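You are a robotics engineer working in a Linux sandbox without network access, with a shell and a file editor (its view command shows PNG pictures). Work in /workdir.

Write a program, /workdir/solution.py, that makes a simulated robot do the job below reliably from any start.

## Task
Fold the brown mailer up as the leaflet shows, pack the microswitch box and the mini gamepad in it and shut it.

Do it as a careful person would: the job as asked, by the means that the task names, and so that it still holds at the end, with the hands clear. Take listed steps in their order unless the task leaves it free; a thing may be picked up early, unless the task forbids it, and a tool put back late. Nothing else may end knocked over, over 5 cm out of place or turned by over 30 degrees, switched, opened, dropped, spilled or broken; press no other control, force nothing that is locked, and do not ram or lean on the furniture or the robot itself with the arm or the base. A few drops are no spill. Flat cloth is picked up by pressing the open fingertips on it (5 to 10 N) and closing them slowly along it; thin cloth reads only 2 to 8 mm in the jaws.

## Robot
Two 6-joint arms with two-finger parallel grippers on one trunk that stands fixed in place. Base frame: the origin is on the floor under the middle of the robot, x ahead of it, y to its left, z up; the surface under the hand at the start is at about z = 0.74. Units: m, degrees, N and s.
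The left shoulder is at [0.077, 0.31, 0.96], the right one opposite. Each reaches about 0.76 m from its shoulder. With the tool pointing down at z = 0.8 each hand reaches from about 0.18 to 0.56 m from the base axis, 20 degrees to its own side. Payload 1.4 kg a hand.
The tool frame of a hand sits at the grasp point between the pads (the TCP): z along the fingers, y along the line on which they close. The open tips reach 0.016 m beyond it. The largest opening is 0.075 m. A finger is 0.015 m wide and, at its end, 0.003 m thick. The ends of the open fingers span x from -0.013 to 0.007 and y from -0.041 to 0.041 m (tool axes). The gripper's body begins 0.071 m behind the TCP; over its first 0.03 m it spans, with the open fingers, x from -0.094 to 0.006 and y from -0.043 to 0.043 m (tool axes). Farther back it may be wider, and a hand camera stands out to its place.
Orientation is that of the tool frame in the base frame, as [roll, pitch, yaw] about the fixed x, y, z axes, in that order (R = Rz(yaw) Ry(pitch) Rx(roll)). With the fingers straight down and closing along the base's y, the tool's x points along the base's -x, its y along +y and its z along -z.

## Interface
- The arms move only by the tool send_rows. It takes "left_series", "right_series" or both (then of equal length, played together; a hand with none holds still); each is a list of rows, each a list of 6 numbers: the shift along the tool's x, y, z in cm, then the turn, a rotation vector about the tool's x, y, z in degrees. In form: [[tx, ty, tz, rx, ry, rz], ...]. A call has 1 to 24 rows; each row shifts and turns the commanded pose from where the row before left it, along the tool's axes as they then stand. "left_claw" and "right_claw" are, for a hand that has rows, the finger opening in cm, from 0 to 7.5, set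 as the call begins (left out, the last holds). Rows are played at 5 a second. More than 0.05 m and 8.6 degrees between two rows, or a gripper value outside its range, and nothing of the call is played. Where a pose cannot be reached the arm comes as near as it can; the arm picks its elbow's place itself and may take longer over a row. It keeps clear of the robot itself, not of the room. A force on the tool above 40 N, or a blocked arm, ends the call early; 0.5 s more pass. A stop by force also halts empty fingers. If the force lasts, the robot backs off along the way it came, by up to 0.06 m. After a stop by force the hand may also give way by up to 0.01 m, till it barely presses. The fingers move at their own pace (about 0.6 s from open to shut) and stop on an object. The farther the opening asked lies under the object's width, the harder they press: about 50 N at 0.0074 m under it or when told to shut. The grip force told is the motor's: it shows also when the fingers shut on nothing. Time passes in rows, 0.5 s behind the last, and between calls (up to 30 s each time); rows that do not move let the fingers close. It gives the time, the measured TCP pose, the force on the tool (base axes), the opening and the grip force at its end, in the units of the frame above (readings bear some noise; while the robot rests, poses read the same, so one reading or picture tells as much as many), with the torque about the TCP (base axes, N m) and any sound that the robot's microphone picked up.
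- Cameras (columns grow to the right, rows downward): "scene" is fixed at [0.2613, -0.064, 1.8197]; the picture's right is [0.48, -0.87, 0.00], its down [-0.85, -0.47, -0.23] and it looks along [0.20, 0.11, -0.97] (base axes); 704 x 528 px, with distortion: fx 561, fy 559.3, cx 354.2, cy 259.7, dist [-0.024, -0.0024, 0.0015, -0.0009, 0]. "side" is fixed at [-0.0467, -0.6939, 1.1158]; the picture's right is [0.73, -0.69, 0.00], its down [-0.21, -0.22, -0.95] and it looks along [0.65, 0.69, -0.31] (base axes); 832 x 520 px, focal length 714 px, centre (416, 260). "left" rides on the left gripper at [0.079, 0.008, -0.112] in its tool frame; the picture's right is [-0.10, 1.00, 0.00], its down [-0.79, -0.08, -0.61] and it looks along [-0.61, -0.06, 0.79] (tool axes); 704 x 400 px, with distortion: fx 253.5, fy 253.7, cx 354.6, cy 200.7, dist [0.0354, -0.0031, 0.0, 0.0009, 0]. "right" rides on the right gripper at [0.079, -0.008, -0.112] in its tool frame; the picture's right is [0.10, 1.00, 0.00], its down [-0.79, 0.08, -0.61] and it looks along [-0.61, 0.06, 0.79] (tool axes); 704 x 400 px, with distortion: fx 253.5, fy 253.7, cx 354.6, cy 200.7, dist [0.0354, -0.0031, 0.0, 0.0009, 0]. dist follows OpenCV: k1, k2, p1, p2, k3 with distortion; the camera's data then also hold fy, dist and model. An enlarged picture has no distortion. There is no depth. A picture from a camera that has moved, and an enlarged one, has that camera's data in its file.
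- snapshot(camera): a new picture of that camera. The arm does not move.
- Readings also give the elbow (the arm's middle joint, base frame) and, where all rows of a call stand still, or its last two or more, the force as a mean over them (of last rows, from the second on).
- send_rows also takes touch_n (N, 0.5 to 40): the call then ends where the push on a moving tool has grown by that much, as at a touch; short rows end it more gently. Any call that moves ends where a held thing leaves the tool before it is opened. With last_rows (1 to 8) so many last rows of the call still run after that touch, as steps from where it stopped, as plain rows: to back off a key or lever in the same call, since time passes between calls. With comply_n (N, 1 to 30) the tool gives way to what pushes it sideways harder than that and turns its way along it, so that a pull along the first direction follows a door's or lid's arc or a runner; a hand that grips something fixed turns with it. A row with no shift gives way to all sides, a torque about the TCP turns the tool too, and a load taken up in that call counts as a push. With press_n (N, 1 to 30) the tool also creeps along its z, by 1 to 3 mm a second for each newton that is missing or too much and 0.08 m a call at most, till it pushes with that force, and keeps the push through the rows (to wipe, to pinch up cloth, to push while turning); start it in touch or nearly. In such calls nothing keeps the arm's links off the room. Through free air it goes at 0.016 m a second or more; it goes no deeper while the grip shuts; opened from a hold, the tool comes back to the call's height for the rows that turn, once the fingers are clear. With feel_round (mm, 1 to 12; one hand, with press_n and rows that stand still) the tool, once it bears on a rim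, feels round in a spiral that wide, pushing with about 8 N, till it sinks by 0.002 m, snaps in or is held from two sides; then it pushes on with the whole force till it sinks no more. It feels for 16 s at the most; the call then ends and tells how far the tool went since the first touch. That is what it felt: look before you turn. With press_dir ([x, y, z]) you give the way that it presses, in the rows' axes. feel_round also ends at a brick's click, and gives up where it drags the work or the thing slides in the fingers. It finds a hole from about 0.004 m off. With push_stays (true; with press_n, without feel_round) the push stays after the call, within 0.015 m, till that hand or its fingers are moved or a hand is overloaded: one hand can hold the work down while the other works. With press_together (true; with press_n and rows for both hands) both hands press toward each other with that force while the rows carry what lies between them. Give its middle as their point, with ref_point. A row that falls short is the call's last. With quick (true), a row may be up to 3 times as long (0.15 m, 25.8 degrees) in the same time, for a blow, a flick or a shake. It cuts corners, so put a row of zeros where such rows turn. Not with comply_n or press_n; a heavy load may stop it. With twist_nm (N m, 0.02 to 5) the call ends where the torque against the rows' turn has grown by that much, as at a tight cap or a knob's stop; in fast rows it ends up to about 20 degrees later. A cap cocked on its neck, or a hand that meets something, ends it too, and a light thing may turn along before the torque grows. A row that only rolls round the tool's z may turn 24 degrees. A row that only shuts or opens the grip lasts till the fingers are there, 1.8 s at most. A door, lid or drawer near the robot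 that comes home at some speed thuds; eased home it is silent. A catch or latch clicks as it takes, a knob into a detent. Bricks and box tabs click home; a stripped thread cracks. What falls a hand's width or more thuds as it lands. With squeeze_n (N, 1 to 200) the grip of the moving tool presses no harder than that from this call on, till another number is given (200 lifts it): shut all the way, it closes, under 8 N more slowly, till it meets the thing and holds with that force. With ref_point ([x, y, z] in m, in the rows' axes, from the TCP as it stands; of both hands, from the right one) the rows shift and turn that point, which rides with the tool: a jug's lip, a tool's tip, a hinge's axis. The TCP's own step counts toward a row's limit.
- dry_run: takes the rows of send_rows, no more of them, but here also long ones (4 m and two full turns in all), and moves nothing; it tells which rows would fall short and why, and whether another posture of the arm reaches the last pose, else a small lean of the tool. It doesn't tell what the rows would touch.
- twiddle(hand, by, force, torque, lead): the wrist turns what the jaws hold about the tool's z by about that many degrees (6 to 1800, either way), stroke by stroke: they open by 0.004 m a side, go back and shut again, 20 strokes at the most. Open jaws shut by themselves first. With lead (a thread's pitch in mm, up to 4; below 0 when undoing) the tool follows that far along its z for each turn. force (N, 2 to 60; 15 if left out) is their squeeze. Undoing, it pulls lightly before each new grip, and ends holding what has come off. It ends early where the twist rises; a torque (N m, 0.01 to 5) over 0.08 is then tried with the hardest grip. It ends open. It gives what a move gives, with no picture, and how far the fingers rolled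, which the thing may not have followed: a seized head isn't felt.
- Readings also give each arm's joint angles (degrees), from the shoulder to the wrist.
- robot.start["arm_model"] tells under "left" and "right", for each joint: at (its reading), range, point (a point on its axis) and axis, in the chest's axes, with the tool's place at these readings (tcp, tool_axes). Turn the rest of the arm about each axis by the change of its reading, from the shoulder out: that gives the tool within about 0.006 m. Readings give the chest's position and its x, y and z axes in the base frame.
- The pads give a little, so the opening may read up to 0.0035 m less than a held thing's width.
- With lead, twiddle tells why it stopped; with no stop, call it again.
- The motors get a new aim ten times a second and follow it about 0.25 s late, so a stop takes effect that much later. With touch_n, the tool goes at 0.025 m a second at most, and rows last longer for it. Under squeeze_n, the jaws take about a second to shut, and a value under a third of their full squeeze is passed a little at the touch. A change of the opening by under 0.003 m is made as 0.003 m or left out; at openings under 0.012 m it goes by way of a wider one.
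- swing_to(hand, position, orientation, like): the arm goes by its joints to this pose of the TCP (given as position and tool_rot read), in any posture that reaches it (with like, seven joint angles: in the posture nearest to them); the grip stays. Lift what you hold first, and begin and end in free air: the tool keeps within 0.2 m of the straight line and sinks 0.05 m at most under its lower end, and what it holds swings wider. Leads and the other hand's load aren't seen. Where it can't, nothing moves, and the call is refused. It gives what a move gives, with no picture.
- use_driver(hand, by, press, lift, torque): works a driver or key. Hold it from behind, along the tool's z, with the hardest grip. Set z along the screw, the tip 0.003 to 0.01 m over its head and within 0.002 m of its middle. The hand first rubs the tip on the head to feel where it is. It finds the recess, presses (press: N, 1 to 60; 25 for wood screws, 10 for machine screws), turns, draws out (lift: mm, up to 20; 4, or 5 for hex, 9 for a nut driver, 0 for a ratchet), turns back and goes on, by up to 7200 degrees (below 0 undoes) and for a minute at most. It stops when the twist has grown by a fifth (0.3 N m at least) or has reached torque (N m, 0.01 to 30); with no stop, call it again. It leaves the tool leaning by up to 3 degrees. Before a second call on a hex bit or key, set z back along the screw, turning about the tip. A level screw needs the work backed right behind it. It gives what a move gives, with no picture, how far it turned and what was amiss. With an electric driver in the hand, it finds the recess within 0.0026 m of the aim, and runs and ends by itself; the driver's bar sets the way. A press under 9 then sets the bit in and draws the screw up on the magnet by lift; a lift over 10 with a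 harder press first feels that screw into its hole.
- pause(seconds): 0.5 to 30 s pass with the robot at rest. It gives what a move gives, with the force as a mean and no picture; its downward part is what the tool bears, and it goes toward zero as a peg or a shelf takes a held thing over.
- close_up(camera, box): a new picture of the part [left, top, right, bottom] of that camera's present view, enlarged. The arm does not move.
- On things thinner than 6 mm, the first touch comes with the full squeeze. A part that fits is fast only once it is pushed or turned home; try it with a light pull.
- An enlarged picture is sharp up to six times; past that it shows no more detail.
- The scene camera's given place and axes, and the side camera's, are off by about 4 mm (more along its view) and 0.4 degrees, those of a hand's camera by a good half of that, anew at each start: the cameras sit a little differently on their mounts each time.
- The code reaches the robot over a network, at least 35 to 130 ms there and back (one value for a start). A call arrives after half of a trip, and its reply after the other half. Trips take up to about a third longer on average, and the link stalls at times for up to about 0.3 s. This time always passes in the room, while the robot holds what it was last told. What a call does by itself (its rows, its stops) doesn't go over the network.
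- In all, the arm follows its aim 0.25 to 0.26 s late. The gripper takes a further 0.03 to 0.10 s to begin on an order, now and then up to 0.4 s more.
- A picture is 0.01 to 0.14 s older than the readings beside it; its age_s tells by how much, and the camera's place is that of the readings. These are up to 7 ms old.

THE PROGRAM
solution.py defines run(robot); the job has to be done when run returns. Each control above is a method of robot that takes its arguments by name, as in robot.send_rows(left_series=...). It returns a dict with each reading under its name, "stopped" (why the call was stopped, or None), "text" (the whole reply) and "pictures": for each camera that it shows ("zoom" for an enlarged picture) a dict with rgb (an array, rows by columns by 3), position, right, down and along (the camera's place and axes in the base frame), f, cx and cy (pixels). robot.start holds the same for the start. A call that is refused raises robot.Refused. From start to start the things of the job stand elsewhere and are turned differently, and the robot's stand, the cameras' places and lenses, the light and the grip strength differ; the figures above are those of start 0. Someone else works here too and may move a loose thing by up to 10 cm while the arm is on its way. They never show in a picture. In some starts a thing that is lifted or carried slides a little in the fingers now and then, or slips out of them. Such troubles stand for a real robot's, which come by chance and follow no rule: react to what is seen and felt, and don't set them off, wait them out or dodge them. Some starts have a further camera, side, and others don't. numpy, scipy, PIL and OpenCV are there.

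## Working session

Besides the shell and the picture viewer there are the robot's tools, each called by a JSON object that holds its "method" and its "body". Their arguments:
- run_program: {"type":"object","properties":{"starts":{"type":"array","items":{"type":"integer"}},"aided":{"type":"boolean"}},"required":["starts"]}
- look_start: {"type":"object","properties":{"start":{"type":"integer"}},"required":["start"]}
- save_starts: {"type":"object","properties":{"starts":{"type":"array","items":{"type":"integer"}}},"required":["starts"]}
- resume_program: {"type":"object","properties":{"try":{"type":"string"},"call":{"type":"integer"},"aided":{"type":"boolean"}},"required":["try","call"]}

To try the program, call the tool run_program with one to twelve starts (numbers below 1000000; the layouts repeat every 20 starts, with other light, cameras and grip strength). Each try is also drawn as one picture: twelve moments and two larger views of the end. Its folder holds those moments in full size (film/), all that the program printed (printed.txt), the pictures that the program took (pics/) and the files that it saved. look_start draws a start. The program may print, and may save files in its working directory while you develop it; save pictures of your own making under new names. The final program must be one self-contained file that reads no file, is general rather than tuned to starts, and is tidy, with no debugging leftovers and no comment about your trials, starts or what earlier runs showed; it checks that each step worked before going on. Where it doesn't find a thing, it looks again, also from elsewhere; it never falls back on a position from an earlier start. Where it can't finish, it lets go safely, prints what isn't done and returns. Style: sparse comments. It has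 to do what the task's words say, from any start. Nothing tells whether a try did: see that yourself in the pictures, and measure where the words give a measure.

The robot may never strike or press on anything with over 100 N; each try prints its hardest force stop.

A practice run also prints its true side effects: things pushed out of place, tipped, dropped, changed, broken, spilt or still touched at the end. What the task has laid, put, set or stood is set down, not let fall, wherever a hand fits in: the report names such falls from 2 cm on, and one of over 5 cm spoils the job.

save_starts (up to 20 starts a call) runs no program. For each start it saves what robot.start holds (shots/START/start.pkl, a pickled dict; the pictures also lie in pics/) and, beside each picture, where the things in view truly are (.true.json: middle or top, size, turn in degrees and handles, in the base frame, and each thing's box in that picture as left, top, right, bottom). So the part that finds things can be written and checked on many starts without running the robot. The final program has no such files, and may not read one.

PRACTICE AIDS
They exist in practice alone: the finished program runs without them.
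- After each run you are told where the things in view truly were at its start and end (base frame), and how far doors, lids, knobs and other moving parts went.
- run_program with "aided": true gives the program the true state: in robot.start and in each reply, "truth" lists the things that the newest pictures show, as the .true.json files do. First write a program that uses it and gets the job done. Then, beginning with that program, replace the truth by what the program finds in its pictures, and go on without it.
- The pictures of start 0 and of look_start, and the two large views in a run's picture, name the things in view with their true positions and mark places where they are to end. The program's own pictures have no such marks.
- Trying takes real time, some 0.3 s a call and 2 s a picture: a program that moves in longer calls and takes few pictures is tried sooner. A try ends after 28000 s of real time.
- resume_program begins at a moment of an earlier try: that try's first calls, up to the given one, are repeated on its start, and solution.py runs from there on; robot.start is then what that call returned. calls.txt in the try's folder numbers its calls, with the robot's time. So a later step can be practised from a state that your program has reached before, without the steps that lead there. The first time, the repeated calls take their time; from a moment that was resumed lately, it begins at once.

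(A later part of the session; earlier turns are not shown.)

```bash
cd /workdir && cat prog/4_hands.py prog/aided.py prog/dev.py mk.py show.sh
```

```text
LOOKOUTS = (300, 360, 960), (380, 250, 1000), (260, 470, 1000)
SURE = .47


class Hands:
    """Both hands at work on the mailer, whose pose and hinge angles are kept up to date."""

    def __init__(self, robot):
        self.rig = Rig(robot)
        self.pose, self.angles = None, {}
        self.bias = dict.fromkeys(HANDS, ZERO)
        self.holder = self.hold = self.anchor = None
        self.loaded = set()

    measure = staticmethod(measure)

    def angle(self, name):
        return self.angles.get(name, 0)

    def command(self, hand, touch, pose=None):
        pose = self.pose if pose is None else pose
        Q = about_z(pose[2])
        point = placed(pose, touch.point + self.bias[hand])
        return self.rig.arms[hand].command(point, Q @ touch.R, Q @ touch.force, touch.at)

    def tip(self, hand, at=TIP):
        return (self.rig.tip(hand, at) - placed(self.pose, ZERO)) @ about_z(self.pose[2])

    def together(self, ways, step=8, trim=0, **options):
        """Follow each hand's touches. With `trim`, that share of the last miss is made up for in later moves."""
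        self.rig.move({h: [self.command(h, touch) for touch in way] for h, way in ways.items()}, step, **options)
        self.follow()
        for hand, way in ways.items():
            bias = self.bias[hand] + trim * (way[-1].point - self.tip(hand, way[-1].at))
            self.bias[hand] = bias * min(1, 25 / (np.linalg.norm(bias) + 1e-9))
            (self.loaded.add if way[-1].force.any() else self.loaded.discard)(hand)

    def go(self, hand, *way, step=8, claw=None, trim=0):
        self.together({hand: way}, step, trim, claws=None if claw is None else {hand: claw})

    def fly(self, hand, *way, step=30, claw=None):
        self.bias[hand] = ZERO
        self.go(hand, *way, step=step, claw=claw)

    def rest(self, *hands):
        """Hover beside the mailer, out of the scene camera's way, with the hand's camera on it."""
        square, z = [*self.pose[:2], SQUARE], 200 if self.angle('lid') > 25 else 135
        self.bias.update(dict.fromkeys(hands, ZERO))
        self.loaded -= set(hands)
        self.rig.move({h: [self.command(h, Touch((SIDE[h] * 225, -50, z), tool(SIDE[h] * 90, SIDE[h] * 90, 35)), square)]
                       for h in hands})

    def station(self, hands, x=300, y=360, z=960):
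        self.rig.move({h: [self.rig.arms[h].command(np.array([x, -SIDE[h] * y, z]), DOWN)] for h in hands},
                      claws=dict.fromkeys(hands, 75))

    def press(self, hand, spot, R, force, high):
        """Pin the flat card to the table under a fingertip."""
        touch = Touch((*spot, 4), R)
        self.fly(hand, touch.beside(0, 0, high), touch.beside(0, 0, 8), claw=0)
        self.go(hand, touch.pushing(0, 0, -6), step=4)
        touch = Touch(self.tip(hand), R)
        self.together({hand: [touch.pushing(*force)]}, 5, swing=3)
        return touch

    def attach(self, hand, R):
        """From now on the mailer goes where this hand takes it."""
        self.holder, self.hold = hand, Touch(self.tip(hand), R)
        self.bias[hand] = ZERO
        foot, (p, R) = self.hold.point * [1, 1, 0], self.rig.pose(hand)
        self.anchor = foot, R.T @ (placed(self.pose, foot) - p), self.pose[2] - bearing(R[:, 1])

    def follow(self):
        if self.holder:
            (p, R), (foot, at, yaw) = self.rig.pose(self.holder), self.anchor
            yaw = wrap(yaw + bearing(R[:, 1]))
            self.pose = np.array([*(p + R @ at - about_z(yaw) @ foot)[:2], yaw])

    def bear_down(self, force, step=6):
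        self.go(self.holder, self.hold.pushing(0, 0, -force), step=step)

    def let_go(self):
        hand, hold, self.holder = self.holder, self.hold, None
        self.go(hand, hold, step=12)
        self.rig.grip(hand, 30)
        self.fly(hand, hold.beside(0, -10, 55), hold.beside(SIDE[hand] * 110, -20, 85), step=20)
        self.rest(hand)

    def look(self, *hinges):
        """Measure the mailer's pose and these hinge angles."""
        cams = [self.rig.picture('scene', placed(self.pose, (0, 40, 40)), 560)] + [self.rig.picture(h) for h in HANDS]
        spreads = {'back': 3} if self.angle('back') > 45 > self.angle('left outer') else {}
        spreads.update(dict.fromkeys(hinges, 18))
        loaded = self.loaded | {self.holder} - {None}
        quality, pose, angles = self.measure(cams, self.pose, self.angles, spreads, loaded)
        if quality < (.02 if loaded else .1):
            raise Failed('the mailer does not look as it should')
        self.pose, self.angles = pose, angles
        if self.holder:
            self.attach(self.holder, self.hold.R)
        return cams

    def find(self, thing):
        """Where a thing lies on the table, seen from several places if need be."""
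        for lookout in (None, *LOOKOUTS):
            if lookout:
                self.station([h for h in HANDS if h != self.holder], *lookout)
            for name in ('scene', *HANDS):
                score, pose = spot_thing(self.rig.picture(name), thing)
                if score > SURE:
                    return pose
        raise Failed(f'the {thing.name} is not to be seen')

    def back_off(self):
        """After a move that went wrong, draw back the hands that do not hold the mailer."""
        if self.holder and not self.pinching(self.holder):
            self.holder = None
        for hand in HANDS:
            self.rig.settle(hand)
        for hand in [hand for hand in HANDS[::-1] if hand != self.holder]:
            here = Touch(self.tip(hand), about_z(self.pose[2]).T @ self.rig.pose(hand)[1])
            away = here.beside(*(-45 * here.R[:, 2]))
            way = [away, here.beside(0, 0, 45), away.beside(SIDE[hand] * 50, 0, 25)]
            self.rig.grip(hand, min(self.rig.width(hand) + 12, 75), squeeze_n=200)
            if abs(here.point[0]) < 200 or here.point[2] < 60:
                self.bias[hand] = ZERO
                for options in (way[:2], way[2:]):
                    for touch in [touch for touch in options if self.rig.can(hand, self.command(hand, touch))][:1]:
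                        self.fly(hand, touch, step=15)
            try:
                self.rest(hand)
            except Failed:
                self.rig.settle(hand)
        if self.holder:
            self.bear_down(13)

    def pinching(self, hand):
        return .8 < self.rig.width(hand) < 7

    def pinch(self, hand):
        self.rig.grip(hand, 0, squeeze_n=200)
        if not self.pinching(hand):
            raise Failed(f'the {hand} hand missed the card')

    def insist(self, done, step, *args, hinges=(), tries=3):
        """Repeat a step until `done` holds; after a mishap, back off and look at these hinges first."""
        reason = 'the card would not go where it should'
        for _ in range(tries):
            if done():
                return
            try:
                step(*args)
            except Failed as mishap:
                reason = str(mishap)
                log('MISHAP',mishap,[(f.name,f.lineno) for f in traceback.extract_tb(sys.exc_info()[2])][1:4])
                self.back_off()
                self.look(*hinges)
        if not done():
            raise Failed(reason)

    def bring(self, hinge, least, step, *args, also=(), tries=3):
        self.insist(lambda: self.angle(hinge) >= least, step, *args, hinges=(*also, hinge), tries=tries)
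ab=lambda n:abbr(n)
def measure_logged(self,cams,pose,angles,spreads,loaded):
    spy=self.rig.robot; q,p,a=measure(cams,pose,angles,spreads,loaded); tag=sys._getframe(2).f_code.co_name
    record(self,cams,tag,hinges=[h for h,v in spreads.items() if v>5],spreads=spreads,loaded=loaded,white=self.rig.table_colours,got=(q,p,a))
    t=''
    if spy.T:
        if not hasattr(self,'shift'): self.shift=p-spy.pose(); log('shift',self.shift)
        e=p-spy.pose()-self.shift; ta=spy.angles(); bad=np.any(abs(e)>(5,5,2.5)) or any(abs(a[h]-ta.get(h,0))>(2 if h=='back' else 5 if h in('lid','base','front') else 9) for h in spreads)
        t='e(%d %d %d) '%tuple(np.round(e))+' '.join('%s/%.0f'%(ab(h),ta.get(h,0)) for h in spreads)
    log('VIS!' if t and bad else '  see',spy.n,tag,'(%d %d %d)'%tuple(np.round(p)),*['%s=%.0f'%(ab(h),a[h]) for h in spreads],'q%.2f'%q,t)
    return q,p,a
Hands.measure=measure_logged
_insist=Hands.insist
def insist(self,done,step,*a,**k):
    n=self.rig.robot.n; count=[0]
    def counted(*a): count[0]+=1; return step(*a)
    _insist(self,done,counted,*a,**k)
    if count[0]: save(self,step.__name__+('' if count[0]==1 else '*%d'%count[0]))
    if step.__name__==UNTIL and count[0]: raise KeyboardInterrupt
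Hands.insist=insist
def steps(job): return [(f.__name__,lambda f=f:f(job)) for f in STAGES.values()]
def run(robot):
    job=begin(robot)
    S=steps(job)
    try:
        for k in range(getattr(job,'k',0),len(S)):
            job.k=k; S[k][1](); job.k=k+1; save(job,S[k][0].upper())
            if k==0: log('edge',job.edge,1e3*job.rig.robot.T['mailer leaflet']['centre'][0]-592 if 'mailer leaflet' in job.rig.robot.T else '')
            if S[k][0]==UNTIL: break
    except KeyboardInterrupt: pass
    except Exception: log('ERR',repr(sys.exc_info()[1]),[(f.name,f.lineno) for f in traceback.extract_tb(sys.exc_info()[2])][1:])
    log('end',job.rig.robot.show(True))
import pickle,base64,traceback,sys
np.set_printoptions(precision=1, suppress=True, linewidth=200)
LOG=open('log.txt','w')
def log(*a): print(*a,file=LOG,flush=True)
def short(n):
    n=n[13:].replace('lid wing','wing').replace('wall top','top').replace(' wall','').replace(' flap','')
    return n
def abbr(n): return ''.join(w[0] for w in n.split()).upper() if ' ' in n else n
class Spy:
    def __init__(s,robot,n): s.r=robot; s.start=robot.start; s.n=n; s.Refused=robot.Refused; s.T={}; s.said={}; s.note(robot.start)
    def note(s,r):
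        s.fresh={t['name']:t for t in r.get('truth',[])}; s.T.update(s.fresh)
        x=[l for l in r['text'].split('\n') if not l.startswith(('t:','left_','right_','chest','left joints allow','right joints allow','stops so far'))]
        if not r.get('pictures') and x: log('   >>',' / '.join(x)[:300])
    def __getattr__(s,k):
        def call(**a):
            r=getattr(s.r,k)(**a); s.n+=1
            if k!='dry_run': s.note(r)
            return r
        return call
    def angles(s):
        a={short(n):t['now'] for n,t in s.T.items() if 'now' in t}; m=s.T.get('brown mailer')
        if m and m['tilt']>2 and a.get('front',0)<60: a['base']=m['tilt']; a['back']=a.get('back',0)-m['tilt']
        else: a['base']=0
        return a
    def pose(s):
        m=s.T['brown mailer']; yaw=m['yaw']; c=1e3*np.array(m['centre'][:2])
        if m['tilt']>2:
            b=s.T['brown mailer back wall']; yaw=bearing(b['axis']) if 'brown mailer back wall' in s.fresh else yaw
            return np.array([*(c-polar(yaw+90)*51.5*(1-np.cos(np.radians(m['tilt'])))),yaw])
        P=[(t['pivot'],PANELS[short(n)].pivot) for n,t in s.fresh.items() if 'now' in t and PANELS[short(n)].parent in('base',None)]
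        if len(P)>=3:
            a=np.array([complex(*p[0][:2]) for p in P]); b=np.array([complex(*p[1][:2]) for p in P]); y=np.degrees(np.angle(np.sum((a-a.mean())*np.conj(b-b.mean()))))
            yaw=np.clip(y,yaw-.5,yaw+.5)
        return np.array([*c,yaw])
    def show(s,full=False):
        if 'brown mailer' not in s.T: return ''
        a={k:round(v) for k,v in s.angles().items()}; d={k:v for k,v in a.items() if abs(v-s.said.get(k,0))>=2 or full and v}; s.said.update(d); p=s.pose()
        t=' |%.0f %.0f %.0f'%tuple(p) if full or np.abs(p-s.said.get('p',0)).max()>2.5 else ''
        if t: s.said['p']=p
        return ' '.join('%s=%d'%(abbr(k),v) for k,v in sorted(d.items()))+t
def save(job,tag):
    rig=job.rig
    st=dict(T=rig.robot.T,n=rig.robot.n,aim={h:tuple(a) for h,a in rig.aim.items()},err={h:rig.arms[h].error for h in HANDS},scene_error=rig.scene_error,scene=dict(rig.scene.__dict__,rgb=0),white=rig.table_colours,
            job={k:(tuple(v) if isinstance(v,Touch) else {tuple(t):h for t,h in v.items()} if k=='sides' else {tuple(t) for t in v} if k in('cleared','packed') else v) for k,v in job.__dict__.items() if k!='rig'})
    pickle.dump(st,open(f'ck_{rig.robot.n}.pkl','wb')); log('==',rig.robot.n,tag,'t%.0f'%rig.last['t'],rig.robot.show())
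def begin(robot):
    st=pickle.loads(base64.b64decode(STATE)) if STATE else None
    spy=Spy(robot,st['n'] if st else 0)
    if st: spy.start=dict(spy.start,pictures={'scene':dict(rgb=np.zeros((4,4,3),'u1'),position=ZERO,right=ZERO,down=ZERO,along=ZERO,f=1,cx=0,cy=0)})
    job=Job(spy); rig=job.rig
    if st:
        spy.T={**st['T'],**spy.T}; rig.aim={h:Command(*a) for h,a in st['aim'].items()}; rig.scene_error=st['scene_error']; job.__dict__.update(st['job']); rig.scene.__dict__.update(st['scene']); rig.table_colours=st['white']
        if job.hold: job.hold=Touch(*job.hold)
        for h in HANDS: rig.arms[h].error=st['err'][h]
        if job.holder and len(job.anchor)==2: job.attach(job.holder,job.hold.R)
    return job
_together=Hands.together
def together(self,ways,*a,**k):
    _together(self,ways,*a,**k); f=sys._getframe(1)
    while f.f_code.co_name in('go','fly','against_backstop','bear_down'): f=f.f_back
    out=[]
    for h,w in ways.items():
        e=w[-1].point-self.tip(h,w[-1].at)
        out.append('%s(%d %d %d)e(%d %d %d)F(%d %d %d)w%.0f'%(h[0],*np.round(w[-1].point),*np.round(e),*np.round(-about_z(self.pose[2]).T@self.rig.last[h+'_ft_force']),self.rig.width(h)))
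    log(' ',f.f_code.co_name,*out,self.rig.robot.show())
Hands.together=together
def record(job,cams,tag,**more):
    spy=job.rig.robot; D=[dict(c.__dict__,brown=0,light=0,yellow=0,blue=0,card=0,dark=0,rgb=cv2.imencode('.jpg',c.rgb,[1,97])[1]) for c in cams]
    pickle.dump(dict(cams=D,tag=tag,prior=(job.pose,dict(job.angles)),true=(spy.pose() if spy.T else None,spy.angles()),T=spy.T,shift=getattr(job,'shift',0),holder=job.holder,**more),open(f'look_{spy.n:03d}.pkl','wb'))
def see(job,cam='side',p=(0,0,60),size=400):
    c=job.side; u=c.project(placed(job.pose,p)); h=np.array([1.6,1])*size*c.focal[0]/c.depth(placed(job.pose,p))/3.2
    job.rig.robot.close_up(camera='side',box=[int(v) for v in (*np.maximum(u-h,0),*np.minimum(u+h,c.size))])
import sys,glob,base64,pickle,subprocess,os
# mk.py extra[,extra..]|- [run call] [until=step]   -> solution.py
A=[a for a in sys.argv[1:] if '=' not in a]; O=dict(a.split('=') for a in sys.argv[1:] if '=' in a); st=''
if len(A)>1:
    d=glob.glob(f'runs/{int(A[1]):03d}_*')[0]; st=base64.b64encode(open(f'{d}/ck_{A[2]}.pkl','rb').read()).decode(); print(os.path.basename(d),'call',A[2])
s='\n\n'.join(open(f).read() for f in sorted(glob.glob('prog/[1-9]_*.py')))
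if A[0]!='-': s+='\n\n'+''.join(open(f'prog/{n}.py').read() for n in ['dev']+A[0].split(','))+f'\nUNTIL={O.get("until")!r}\nSTATE="{st}"\n'
open('solution.py','w').write(s)
subprocess.run(['python3','-c',"import runpy; runpy.run_path('/workdir/solution.py')"],cwd='/tmp')
# show.sh [-v] [n]: logs of the last n runs
v=0; [ "$1" = -v ] && { v=1; shift; }
for d in $(ls -d runs/* | tail -${1:-1}); do echo "## $d"; if [ $v = 1 ]; then cut -c1-150 $d/log.txt; else grep -E '^[^ ]|>>' $d/log.txt | cut -c1-260 | sed -E 's/^== //' | tr '\n' ';'; echo; fi; done
```

```bash
cd /workdir && cat prog/3_vision.py
```

```text
Thing = namedtuple('Thing', 'name size')
SWITCH, PAD = Thing('microswitch box', (84, 52, 17)), Thing('mini gamepad', (110, 48, 17))


def overhead(cam, image, height):
    points = plan_points(height)
    return sample(image, cam.project(points)) * cam.sees(points)


def match(layers):
    """The pose at which each layer's outlines stand out best from a band around them in its map, and the score."""
    corners = np.concatenate([outline for _, outlines in layers for outline in outlines])
    radius = np.linalg.norm(corners, axis=1).max() / CELL
    half, band = int(1.2 * radius) + 2, np.ones((2 * int(radius / 9) + 3,) * 2, 'u1')

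    def best(yaw):
        response = 1
        for plan, outlines in layers:
            mask = np.zeros((2 * half + 1,) * 2, 'u1')
            for outline in outlines:
                cells = outline @ about_z(yaw)[:2, :2].T / CELL + half
                cv2.fillPoly(mask, [np.round(cells[:, ::-1] * 16).astype('i4')], 1, shift=4)
            around = cv2.dilate(mask, band) - mask
            kernel = mask / mask.sum() - around / around.sum()
            response = response * cv2.filter2D(plan, -1, kernel.astype('f4'), borderType=cv2.BORDER_CONSTANT).clip(0)
        i, j = np.unravel_index(response.argmax(), response.shape)
        return response[i, j] ** (1 / len(layers)), PLAN_X[i], PLAN_Y[j], yaw

    rough = max(best(yaw) for yaw in range(-180, 180, 12))
    score, *pose = max(best(rough[3] + step) for step in np.arange(-7.5, 8, 1.5))
    return score, np.array(pose)


def spot_blank(cam):
    return match([(overhead(cam, cam.card, 3), [panel.outline for panel in PANELS.values()])])


def spot_thing(cam, thing, floor=0):
    top = floor + thing.size[2]
    if thing is PAD:
        footprint = np.minimum(overhead(cam, cam.yellow, floor), overhead(cam, cam.yellow, top))
        return match([(footprint, [np.array(mirrored([(41, -24), (55, 0), (41, 24)]))]),
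                      (overhead(cam, -cam.yellow, top), [np.array(arc(-34, 0, 11, range(30, 360, 60)))])])
    stripe, label = ([np.array(mirrored([(42, a), (42, b)]))] for a, b in ((7, 26), (-26, 7)))
    return match([(overhead(cam, cam.blue, top), stripe), (overhead(cam, ramp(cam.light, -.2, .4), top), label)])


def bare_table(cams):
    """A map of where any of these pictures shows bare table."""
    return np.max([overhead(cam, (1 - cam.dark) * (1 - cam.blue) * ramp(cam.brown, .09, .05), 0) for cam in cams], 0) > .5


def table_edge(cams, pose):
    beside = (overhead(cams[0], silhouette(cams[0], pose, {}), 0) == 0) & (abs(PLAN_Y) < 480)
    share = (bare_table(cams) & beside).sum(1) / beside.sum(1)
    return PLAN_X[(share < .45) & (PLAN_X < 350)].max(initial=PLAN_X[0])


def rim_points(gap=4):
    """Points along both edges of every panel's rim, the outward direction there, and the panel's number."""
    rows = []
    for number, panel in enumerate(PANELS.values()):
        corners = panel.outline[::1 if cv2.contourArea(panel.outline, True) > 0 else -1].astype(float)
        for a, b in zip(corners, np.roll(corners, -1, 0)):
            n, (u, v) = int(np.linalg.norm(b - a) / gap), unit(b - a)
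            rows += [(*(a + (k + .5) / n * (b - a)), z, v, -u, 0, number) for k in range(n) for z in (0, 3)]
    rows = np.array(rows)
    return rows[:, :3], rows[:, 3:6], rows[:, 6].astype(int)


def panel_masks():
    masks = np.zeros((len(PANELS), 1100, 1100), 'u1')
    for mask, panel in zip(masks, PANELS.values()):
        cv2.fillPoly(mask, [np.round(2 * panel.outline + 550).astype('i4')], 1)
    return masks > 0


RIM, OUTWARD, OWNER = rim_points()
MASKS = panel_masks()


def panel_frames(pose, angles):
    frames = fold(angles)
    turns, shifts = (np.array(part) for part in zip(*(frames[name] for name in PANELS)))
    return about_z(pose[2]) @ turns, placed(pose, shifts)


def folded(frames, flat, owner):
    return np.einsum('nij,nj->ni', frames[0][owner], flat) + frames[1][owner]


def cast(eye, points, frames):
    """For rays from the eye through these points: whether card lies before the point, and whether behind it."""
    before, behind = np.zeros((2, len(points)), bool)
    for mask, R, t in zip(MASKS, *frames):
        start, ray = (eye - t) @ R, (points - eye) @ R
        for face in (0, 3):
            u = (face - start[2]) / (ray[:, 2] + 1e-9)
            column, row = np.clip(2 * (start[:2] + u[:, None] * ray[:, :2]) + 550.5, 0, 1099).astype(int).T
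            hit = mask[row, column] & (u > 0)
            before, behind = before | hit & (u < 1), behind | hit & (u > 1)
    return before, behind


class Edges:
    """The rim points that one picture should show, and the evidence for an edge at each step across them."""
    REACH = 30

    def __init__(self, cam, pose, angles):
        frames = panel_frames(pose, angles)
        points = folded(frames, RIM + .8 * OUTWARD + (RIM - 1.5) * [0, 0, .2], OWNER)
        hidden, backed = cast(cam.position, points, frames)
        self.cam, self.index = cam, np.flatnonzero(cam.sees(points) & ~hidden)
        flat, out, self.owner = RIM[self.index], OUTWARD[self.index], OWNER[self.index]
        self.uv, along, outward = (cam.project(folded(frames, flat + step, self.owner))
                                   for step in (0, np.cross([0, 0, 1], out), out + (flat - 1.5) * [0, 0, .2]))
        scale = np.maximum(cam.focal[0] / cam.depth(points[self.index]), .8)[:, None]
        normal = unit(along - self.uv) @ [[0, -1], [1, 0]]
        normal *= np.sign(np.sum((outward - self.uv) * normal, 1))[:, None]
        self.across = normal / scale
        self.weight = np.minimum(np.linalg.norm(along - self.uv, axis=1) / scale[:, 0], 1) * cam.trust
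        line = self.uv[:, None] + np.arange(-self.REACH - 3, self.REACH + 4)[:, None] * (normal * scale)[:, None]
        self.edge, self.misfit = self.evidence(line, backed[self.index, None])

    def evidence(self, line, backed):
        if not len(line):
            return np.zeros((2, 0, 2 * self.REACH + 1), 'f4')
        card, dark, light = (sample(image, line) for image in (self.cam.card, self.cam.dark, self.cam.light))
        dark = np.maximum(dark, ((line < 1) | (line > self.cam.size - 2)).any(2))

        def at(image, k):
            return image[:, 3 + k:image.shape[1] - 3 + k]

        inside, clear = at(card, -3), 1 - np.maximum(at(dark, 3), at(dark, -3))
        outline = np.maximum(at(card, -1) - at(card, 1) + inside - at(card, 3), 0) / 2
        step = abs(at(light, 1) - at(light, -1))
        shade = np.maximum(inside, at(card, 3) * backed) * step / (step + .12)
        edge = clear * np.where(backed, .7 * shade, .75 * outline + .35 * shade)
        misfit = .4 * (1 - inside - at(dark, -3)) + .15 * ~backed * at(card, 3)
        return edge.astype('f4'), misfit.astype('f4')

    def shifts(self, cam, pose, angles):
        uv = cam.project(folded(panel_frames(pose, angles), RIM[self.index], self.owner))
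        return np.sum((uv - self.uv) * self.across, 1)

    def scores(self, shifts, blur, weight=1):
        """The total evidence for each row of shifts."""
        if not len(self.index):
            return np.zeros(len(shifts))
        size = 2 * int(blur) + 1
        peaks = cv2.GaussianBlur(cv2.dilate(self.edge, np.ones((1, size))), (2 * size + 1, 1), blur * .7)
        table = (peaks - .7 * peaks.mean(1, keepdims=True) - self.misfit) * (self.weight * weight)[:, None]
        steps = np.clip(shifts + self.REACH + .5, 0, 2 * self.REACH).astype(int)
        return table[np.arange(len(table)), steps].sum(1)

    def nearest(self, width):
        """The offset of the edge near each point, and how sure it is."""
        offsets = np.arange(-self.REACH, self.REACH + 1)
        votes = self.edge ** 3 * np.exp(-.5 * (offsets / width) ** 2)
        total = votes.sum(1) + 1e-6
        return votes @ offsets / total, self.weight * total / (total + .15)


class Fit:
    """The mailer's pose and some of its hinge angles, fitted to the edges in several pictures."""

    def __init__(self, cams, pose, angles, spreads):
        """`spreads` names the hinges to fit, and tells how far each is likely to be from its angle in `angles`."""
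        self.cams, self.angles, self.hinges = cams, angles, list(spreads)
        self.spread = np.array([12, 12, 6, *spreads.values()])
        self.state = self.expected = np.array([*pose, *(angles.get(name, 0) for name in spreads)], float)
        unsure = {None: False}
        for name, panel in PANELS.items():
            unsure[name] = name in spreads or unsure[panel.parent]
        self.steady = np.array([.15 if unsure[name] else 1 for name in PANELS])

    def model(self, state):
        return state[:3], {**self.angles, **dict(zip(self.hinges, state[3:]))}

    def edges(self, state):
        """Each picture's edges, and their shift for a unit change of each value."""
        for cam in self.cams:
            edges = Edges(cam, *self.model(state))
            yield edges, np.array([edges.shifts(cam, *self.model(state + step)) for step in np.eye(len(state))])

    def search(self, starts, steps, blur, weights=np.ones(len(PANELS))):
        """Go to the best of these small steps away from any of the starts."""
        found = []
        for start in starts:
            score = sum(edges.scores(steps @ slopes, blur * edges.cam.slack, weights[edges.owner])
                        for edges, slopes in self.edges(start))
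            score = score - 2 * np.log1p(((start + steps - self.expected) / self.spread) ** 2).sum(1)
            found.append((score.max(), *(start + steps[score.argmax()])))
        self.state = np.array(max(found)[1:])

    def place(self, reach, weights=np.ones(len(PANELS)), offsets=(ZERO,), count=13):
        grid = np.stack(np.meshgrid(*[np.linspace(-reach, reach, count)] * 3), -1).reshape(-1, 3) * [1, 1, .45]
        axes = np.eye(len(self.state))[:3]
        self.search(self.state + offsets @ axes, grid @ axes, max(1, 1.7 * reach / count), weights)

    def swing(self, reach):
        for k, axis in enumerate(np.eye(len(self.state))[3:], 3):
            offsets = [offset for offset in range(-reach, reach + 1, 14)
                       if offset == 0 or -15 < self.state[k] + offset < 130 and abs(offset) < 6 * self.spread[k]]
            self.search(self.state + np.outer(offsets, axis), np.outer(np.arange(-7, 7.1, .5), axis), 1.3)

    def polish(self, width):
        """One joint step for all values, in which each picture's camera may be a little off."""
        n = len(self.state)
        pull = 1 / (self.spread ** 2 + (self.expected - self.state) ** 2)
        matrix, vector, errors = np.diag(pull + .02), pull * (self.expected - self.state), []
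        for edges, slopes in self.edges(self.state):
            cam, model = edges.cam, self.model(self.state)
            loose = np.repeat([.6, .2 if cam.name in HANDS else .04], 3) * cam.slack ** 1.5
            J = np.vstack([slopes, [edges.shifts(cam.nudged(step), *model) for step in np.diag(loose)]])
            offset, weight = edges.nearest(width * (1 + cam.slack) / 2)
            H, g = (J * weight / 6) @ J.T, (J * weight / 6) @ offset - np.r_[np.zeros(n), cam.strayed]
            inverse = np.linalg.inv(H[n:, n:] + np.eye(6))
            matrix += H[:n, :n] - H[:n, n:] @ inverse @ H[n:, :n]
            vector += g[:n] - H[:n, n:] @ inverse @ g[n:]
            errors.append((cam, loose, inverse, H[n:, :n], g[n:]))
        step = np.linalg.solve(matrix, vector)
        self.state, self.cams = self.state + step, []
        for cam, loose, inverse, H, g in errors:
            error = inverse @ (g - H @ step)
            self.cams.append(cam.nudged(error * loose))
            self.cams[-1].strayed = cam.strayed + error

    def solve(self, offsets=(ZERO,)):
        """How well the best fit lies on the edges, its pose and its angles."""
        self.place(22, self.steady if len(offsets) == 1 else self.steady ** .3, offsets, 13 if len(offsets) == 1 else 9)
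        self.place(7, self.steady)
        self.swing(98)
        self.place(7)
        self.swing(0)
        for width in (3, 2.5, 2, 1.5, 1.5):
            self.polish(width)
        views = [Edges(cam, *self.model(self.state)) for cam in self.cams]
        score = sum(edges.scores(np.zeros((1, len(edges.index))), 1.5)[0] for edges in views)
        return score / (sum(edges.weight.sum() for edges in views) + 60), *self.model(self.state)


def measure(cams, pose, angles, spreads, loaded):
    """Fit the mailer near `pose`, and if that fits badly, much farther around. `loaded` hands bend under their load."""
    for cam in cams:
        cam.slack, cam.trust = (3, .3) if cam.name in loaded else (1.7, .7) if cam.name in HANDS else (1, 1)
        cam.strayed = np.zeros(6)
    best = Fit(cams, pose, angles, spreads).solve()
    if best[0] < .22 and not loaded:
        around = [(x, y, yaw) for x in range(-88, 89, 44) for y in range(-88, 89, 44) for yaw in (-20, 0, 20)]
        best = max(best, Fit(cams, pose, angles, spreads).solve(around), key=lambda fit: fit[0])
    return best


def silhouette(cam, pose, angles):
    mask, frames = np.zeros(cam.size[::-1], 'u1'), fold(angles)
    for name, panel in PANELS.items():
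        R, t = frames[name]
        rim = np.linspace(panel.outline, np.roll(panel.outline, -1, 0), 4, False, axis=1).reshape(-1, 2)
        for z in (0, 1.5, 3):
            points = placed(pose, np.c_[rim, np.full(len(rim), z)] @ R.T + t)
            points = points[cam.depth(points) > 20]
            if len(points) > 2:
                cv2.fillPoly(mask, [(cam.project(points) * 16).astype('i4')], 1, shift=4)
    return mask


def flat_outline(cam, pose):
    """Points on the flat blank's outline: place, pixel and outward direction in the picture."""
    mask = silhouette(cam, pose, {}).astype('f4')
    flat, out = RIM[::2] + [0, 0, 1.5], OUTWARD[::2]

    def pixel(points):
        return cam.project(placed(pose, points))

    uv = pixel(flat)
    normal = unit(pixel(flat + np.cross([0, 0, .5], out)) - uv) @ [[0, -1], [1, 0]]
    normal *= np.sign(np.sum((pixel(flat + .5 * out) - uv) * normal, 1))[:, None]
    flat = flat + [0, 0, 1.5] * np.sign(np.sum((pixel(flat + [0, 0, 1]) - uv) * normal, 1))[:, None]
    uv, points = pixel(flat), placed(pose, flat)
    ok = cam.sees(points) & (sample(mask, uv[:, None] + np.array([[2.5], [4], [6]]) * normal[:, None]).max(1) < .3)
    return points[ok], uv[ok], normal[ok]


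def brown_step(cam, uv, normal, reach):
    """How far along each normal the card gives way to a bright background, and where it does."""
    s = np.arange(-reach - 3, reach + 3.1, .5)
    line = uv[:, None] + s[:, None] * normal[:, None]
    c, dark = sample(cam.brown, line), sample(cam.dark, line)
    g = (c[:, :-12] + c[:, 2:-10] + c[:, 4:-8] - c[:, 8:-4] - c[:, 10:-2] - c[:, 12:]) / 3
    g = g * (dark[:, 12:] < .5) * (c[:, :-12] > .08)
    k = np.clip((g * (1 - .3 * (s[6:-6] / reach) ** 2)).argmax(1), 1, g.shape[1] - 2)
    a, b, d = (g[np.arange(len(k)), k + i] for i in (-1, 0, 1))
    return s[6:-6][k] + .5 * np.clip(.5 * (a - d) / np.minimum(a - 2 * b + d, -1e-6), -1, 1), b > .06


def resect(cam, pose):
    """The camera's pose as the flat blank's outline tells it, or None."""
    x = np.zeros(6)
    for reach in (25, 20, 14, 10, 6, 4, 3, 3):
        points, uv, normal = flat_outline(cam.nudged(x), pose)
        if len(uv) < 100:
            return None
        step, ok = brown_step(cam, uv, normal, reach)
        if ok.sum() < 60:
            return None

        def miss(x):
            across = np.sum((cam.nudged(x).project(points) - uv) * normal, 1) - step
            return np.r_[across[ok], x / np.repeat([10, 4], 3) * reach * .3]

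        fit = least_squares(miss, x, loss='cauchy', f_scale=reach * .15)
        x = fit.x
    return cam.nudged(x) if ok.sum() > 100 and np.median(abs(fit.fun)) < .6 else None


def calibrate(rig, views, pose):
    """Fit the errors of both arms and the scene camera to views of the flat blank; returns the blank's pose."""
    Q, origin = about_z(pose[2]), placed(pose, ZERO)
    seen = [(view, (cam.position - origin) @ Q, Q.T @ cam.axes)
            for view, cam in ((view, resect(rig.corrected(view), pose)) for view in views) if cam]
    spreads = {'left': Arm.SPREAD, 'right': Arm.SPREAD, 'scene': np.repeat([4, .4], 3)}

    def parts(u):
        shift, *errors = np.split(u, [3, 21, 39])
        return pose + shift * [10, 10, 1], {name: e * spread for e, (name, spread) in zip(errors, spreads.items())}

    def miss(u):
        at, errors = parts(u)
        Q, out = about_z(at[2]), []
        for view, p, R in seen:
            cam = rig.corrected(view, errors[view.name])
            shift, spin = cam.position - placed(at, p), turn_of(cam.axes @ (Q @ R).T)
            if view.name in HANDS:
                out += [shift / .7, spin / .14]
            else:
                out += [(shift - np.cross(np.radians(spin), Q @ p)) / [.5, .5, 3], spin / [.5, .5, .1]]
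        return np.concatenate(out + [u[3:]])

    while True:
        names = [view.name for view, _, _ in seen]
        if 'scene' not in names or min(map(names.count, HANDS)) < 3:
            raise Failed('the cameras did not see the blank well enough')
        fit = least_squares(miss, np.zeros(45), loss='soft_l1', f_scale=2)
        misses = np.linalg.norm(fit.fun[:6 * len(seen)].reshape(-1, 6), axis=1)
        if misses.max() < 6.5:
            break
        del seen[misses.argmax()]
    pose, errors = parts(fit.x)
    log('calib',len(seen),len(views),pose,misses)
    rig.scene_error = errors['scene']
    for hand in HANDS:
        rig.arms[hand].error = errors[hand]
    return pose
```

```bash
cd /workdir && ls -d runs/08[5-9]*; for d in runs/087_*24*; do grep -n -A200 'PACK_BOTH' $d/log.txt | cut -c1-170; done
```

```text
runs/085_start22
runs/085_start24
runs/085_start26
runs/085_start33
runs/086_start26
runs/087_start22
runs/087_start24
runs/087_start26
runs/087_start33
runs/088_start26
208:== 363 PACK_BOTH t529 
209-  hold_front l(-40 -50 34)e(1 1 1)F(5 1 -3)w35 
210-  hold_front l(-41 -52 33)e(-4 -1 -2)F(-1 0 -16)w2 back=90
211-  see 369 hold_front (409 3 -62) q0.27 e(1 -1 0) 
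212-== 369 hold_front t540 
213-  turn_tray l(-37 -51 35)e(0 0 1)F(2 2 -10)w2  |405 -4 -90
214-  see 374 turn_tray (402 -4 -90) q0.27 e(2 0 0) 
215-  fold_flap r(126 64 132)e(-2 1 -2)F(-1 3 -1)w0 
216-  fold_flap r(104 27 122)e(-3 2 6)F(0 -3 5)w0 RW=26
217-  fold_flap r(79 11 119)e(-10 -7 1)F(-3 -5 1)w0 lid=3 RW=63
218-  fold_flap r(54 26 125)e(-12 -1 1)F(-5 2 -1)w0 lid=-2 RW=122
219-  fold_flap r(44 49 124)e(2 -2 -4)F(-3 8 -3)w0 back=88 lid=-6 RW=170
220-  fold_flap r(93 16 120)e(-3 3 3)F(0 2 -2)w0 RW=87
221-  fold_flap r(153 -34 130)e(-2 0 2)F(0 -5 2)w0 lid=-1
222-  see 385 fold_flap (403 -4 -89) RW=87 q0.27 e(3 0 0) RW/87
223-== 385 fold_wing t565 
224-  hold_front r(40 -50 34)e(-3 2 0)F(-1 0 -2)w35 
225-  hold_front r(44 -55 32)e(1 -1 -1)F(4 -5 -13)w2 
226-  let_go l(-37 -53 35)e(1 0 1)F(-1 0 -4)w2 
227-  let_go l(-147 -73 120)e(-2 -2 3)F(-1 -2 0)w30 
228-  see 395 hold_front (404 -3 -89) q0.16 e(3 1 0) 
229-== 395 hold_front t579 
230-  fold_flap l(-126 64 132)e(-1 1 -1)F(2 0 -5)w0 
231-  fold_flap l(-104 27 122)e(1 1 8)F(2 -9 5)w0 LW=27
232-  fold_flap l(-79 11 119)e(5 -6 3)F(2 -4 3)w0 LW=76
233-  fold_flap l(-54 26 125)e(5 1 -2)F(4 4 -1)w0 LW=127 lid=-3
234-  fold_flap l(-44 49 124)e(-1 -2 -5)F(2 5 -1)w0 LW=168 lid=-5
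235-  fold_flap l(-93 16 120)e(0 3 2)F(1 3 -2)w0 LW=86
236-  fold_flap l(-153 -34 130)e(-2 -2 3)F(0 -6 3)w0 
237-  see 406 fold_flap (404 -4 -89) LW=86 q0.17 e(4 0 1) LW/86
238-== 406 fold_wing t599 lid=-1
239-== 406 FOLD_WINGS t599 
240-  let_go r(42 -56 33)e(-1 1 0)F(-1 3 1)w2 
241-  let_go r(152 -76 118)e(-3 1 4)F(2 -1 4)w30 
242-  see 413 lower_lid (402 -4 -89) lid=-1 q0.34 e(2 0 0) lid/-1
243-  lower_lid r(45 56 230)e(-1 -1 2)F(-5 12 7)w36 
244-  lower_lid r(25 55 186)e(-3 1 5)F(2 -6 -2)w36 
245-  lower_lid r(25 -42 145)e(-2 0 0)F(1 1 -6)w2 back=91 LW=88 lid=45 tuck=2
246-  lower_lid r(25 -44 142)e(-3 -1 1)F(-1 -1 -3)w12 lid=47
247-  lower_lid r(25 -49 136)e(-3 -1 0)F(0 -3 -3)w22 lid=50
248-  lower_lid r(25 -56 125)e(-3 1 1)F(0 0 -2)w32 lid=58
249-  lower_lid r(25 -72 80)e(-3 0 3)F(0 0 -4)w32 lid=82 RW=89
250-  lower_lid r(25 -44 142)e(-7 8 16)F(1 1 6)w32 lid=56
251-  lower_lid r(125 -76 181)e(0 1 1)F(4 -1 -2)w32 lid=43
252-  see 427 lower_lid (400 -3 -89) lid=44 tuck=4 q0.36 e(1 0 0) lid/43 tuck/2
253-== 427 lower_lid t629 
254-  set_backstop l(0 66 46)e(0 -1 -5)F(2 10 -2)w0 
255-  set_backstop l(0 56 46)e(2 1 5)F(-1 -5 1)w0 
256-  bend_tuck r(2 -38 174)e(-3 2 2)F(0 0 -2)w0 
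257-  bend_tuck r(2 -90 67)e(-2 0 1)F(-1 -1 -2)w0 l(0 56 46)e(2 2 6)F(0 -2 1)w0 lid=86
258-  bend_tuck r(2 -77 39)e(-4 -1 -2)F(-3 5 -12)w0 l(0 56 46)e(1 3 6)F(1 -2 -1)w0 tuck=50
259-  bend_tuck r(2 -67 133)e(-2 2 7)F(0 2 5)w0 l(0 56 46)e(0 0 5)F(0 -2 0)w0 lid=54 tuck=24
260-  bend_tuck r(2 -97 141)e(-1 -1 4)F(2 -3 0)w0 
261-  clear_backstop l(-140 71 126)e(-4 2 7)F(-1 -10 1)w0 
262-  see 440 leave_tuck (399 -3 -88) lid=56 tuck=21 q0.40 e(0 0 -1) lid/54 tuck/23
263-  set_backstop l(0 66 46)e(-1 0 -3)F(0 1 -1)w0 
264-  set_backstop l(0 56 46)e(1 1 6)F(-1 -4 1)w0 lid=51
265-  crease_tuck r(0 -98 128)e(-4 3 3)F(-2 2 -1)w0 
266-  crease_tuck r(0 -83 127)e(-3 5 3)F(-5 9 -1)w0 l(0 56 46)e(0 0 7)F(4 6 -1)w0 tuck=28 |402 -3 -88
267-  crease_tuck r(0 -83 119)e(-6 0 3)F(-3 7 -3)w0 l(0 56 46)e(1 -2 3)F(-1 -9 5)w0 tuck=44
268-  crease_tuck r(0 -81 112)e(-6 -9 1)F(-3 7 -3)w0 l(0 56 46)e(2 -1 4)F(1 -3 1)w0 lid=43 tuck=66
269-  crease_tuck r(0 -77 104)e(1 -13 -4)F(-6 6 -3)w0 l(0 56 46)e(3 3 4)F(0 -7 1)w0 lid=36 RW=87 tuck=83 |398 0 -87
270-  crease_tuck r(0 -72 98)e(3 -11 -4)F(2 -3 -1)w0 l(0 56 46)e(4 12 4)F(-2 -11 1)w0 tuck=97 |388 1 -87
271-  crease_tuck r(0 -67 92)e(2 -6 -3)F(-1 1 -4)w0 l(0 56 46)e(4 10 1)F(4 3 1)w0 lid=39 tuck=99
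272-  crease_tuck r(0 -60 88)e(1 -1 -3)F(3 -1 -1)w0 l(0 56 46)e(0 7 -1)F(3 4 -1)w0  |393 2 -87
273-  crease_tuck r(0 -53 84)e(2 3 0)F(3 -3 0)w0 l(0 56 46)e(-2 4 -1)F(2 4 -1)w0 tuck=102 |398 2 -86
274-  crease_tuck r(0 -45 80)e(1 5 -1)F(1 3 -1)w0 l(0 56 46)e(-3 0 -3)F(2 5 -1)w0 tuck=106 |402 2 -86
275-  crease_tuck r(0 -39 77)e(3 6 -3)F(-5 9 -4)w0 l(0 56 46)e(-2 -5 -2)F(1 2 -1)w0 tuck=108 |407 4 -86
276-  crease_tuck r(0 -74 104)e(-2 0 4)F(1 -3 1)w0 l(0 56 46)e(-1 -3 3)F(0 0 1)w0 lid=45 tuck=65 |405 2 -83
277-  crease_tuck r(60 -99 124)e(1 -1 1)F(2 -3 1)w0 tuck=59
278-  clear_backstop l(-140 71 126)e(-3 2 6)F(0 1 2)w0 
279-  see 461 leave_tuck (401 1 -83) lid=45 tuck=60 q0.40 e(1 0 0) lid/45 tuck/59
280-  set_backstop l(0 66 46)e(-3 -1 -4)F(0 -3 -1)w0 
281-  set_backstop l(0 56 46)e(0 1 6)F(-1 -4 1)w0 
282-  shut r(0 -50 149)e(-3 3 3)F(3 -5 -1)w41 
283-  shut r(0 -53 132)e(-1 0 0)F(0 0 -1)w41 
284-  shut r(0 -49 121)e(-1 4 2)F(0 0 -2)w41 l(0 56 46)e(0 0 6)F(-1 -2 1)w0 lid=48 tuck=63
285-  shut r(0 -48 110)e(-2 5 4)F(2 -1 -2)w41 l(0 56 46)e(0 0 4)F(-1 -4 2)w0 lid=52 tuck=75
286-  shut r(0 -44 100)e(-3 4 4)F(-5 8 -1)w42 l(0 56 46)e(0 -1 2)F(-1 -2 1)w0 tuck=90
287-  shut r(0 -39 92)e(-2 0 1)F(-2 7 -1)w42 l(0 56 46)e(1 -1 1)F(-2 -7 3)w0 lid=54 tuck=110
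288-  shut r(0 -38 86)e(-1 -1 -1)F(0 4 -4)w42 l(0 56 46)e(2 -2 1)F(1 -1 1)w0 lid=56 tuck=115
289-  shut r(0 -40 81)e(-1 -1 0)F(0 3 -3)w42 l(0 56 46)e(0 -3 0)F(-3 -13 3)w0 lid=60
290-  shut r(0 -41 78)e(-1 -1 1)F(2 0 -2)w42 l(0 56 46)e(1 -3 0)F(-1 -11 2)w0 lid=63
291-  shut r(0 -44 73)e(0 -3 0)F(-1 2 -2)w41 l(0 56 46)e(1 -2 1)F(0 -6 1)w0 lid=65
292-  shut r(0 -46 70)e(0 -4 -1)F(-1 2 -5)w41 l(0 56 46)e(2 -2 1)F(-1 -7 0)w0 
293-  shut r(0 -24 62)e(-3 -1 2)F(-2 1 -12)w41 l(0 62 46)e(-1 2 0)F(0 2 0)w0 lid=92 RW=89 tuck=88 |399 -2 -83
294-  shut r(140 -34 152)e(-1 0 4)F(1 2 1)w41 
295-  clear_backstop l(-140 71 126)e(-1 0 6)F(-1 -10 2)w0 
296-  see 484 leave_tuck (394 -1 -83) lid=94 tuck=97 q0.39 e(0 0 0) lid/92 tuck/88
297-== 484 tuck_in t718 
298-== 485 CLOSE t722 
299-end back=91 front=89 LBE=90 LFE=89 LI=98 LO=90 LT=82 LW=89 lid=92 RBE=90 RFE=89 RI=96 RO=90 RT=84 RW=89 tuck=88 |399 -1 -83
```

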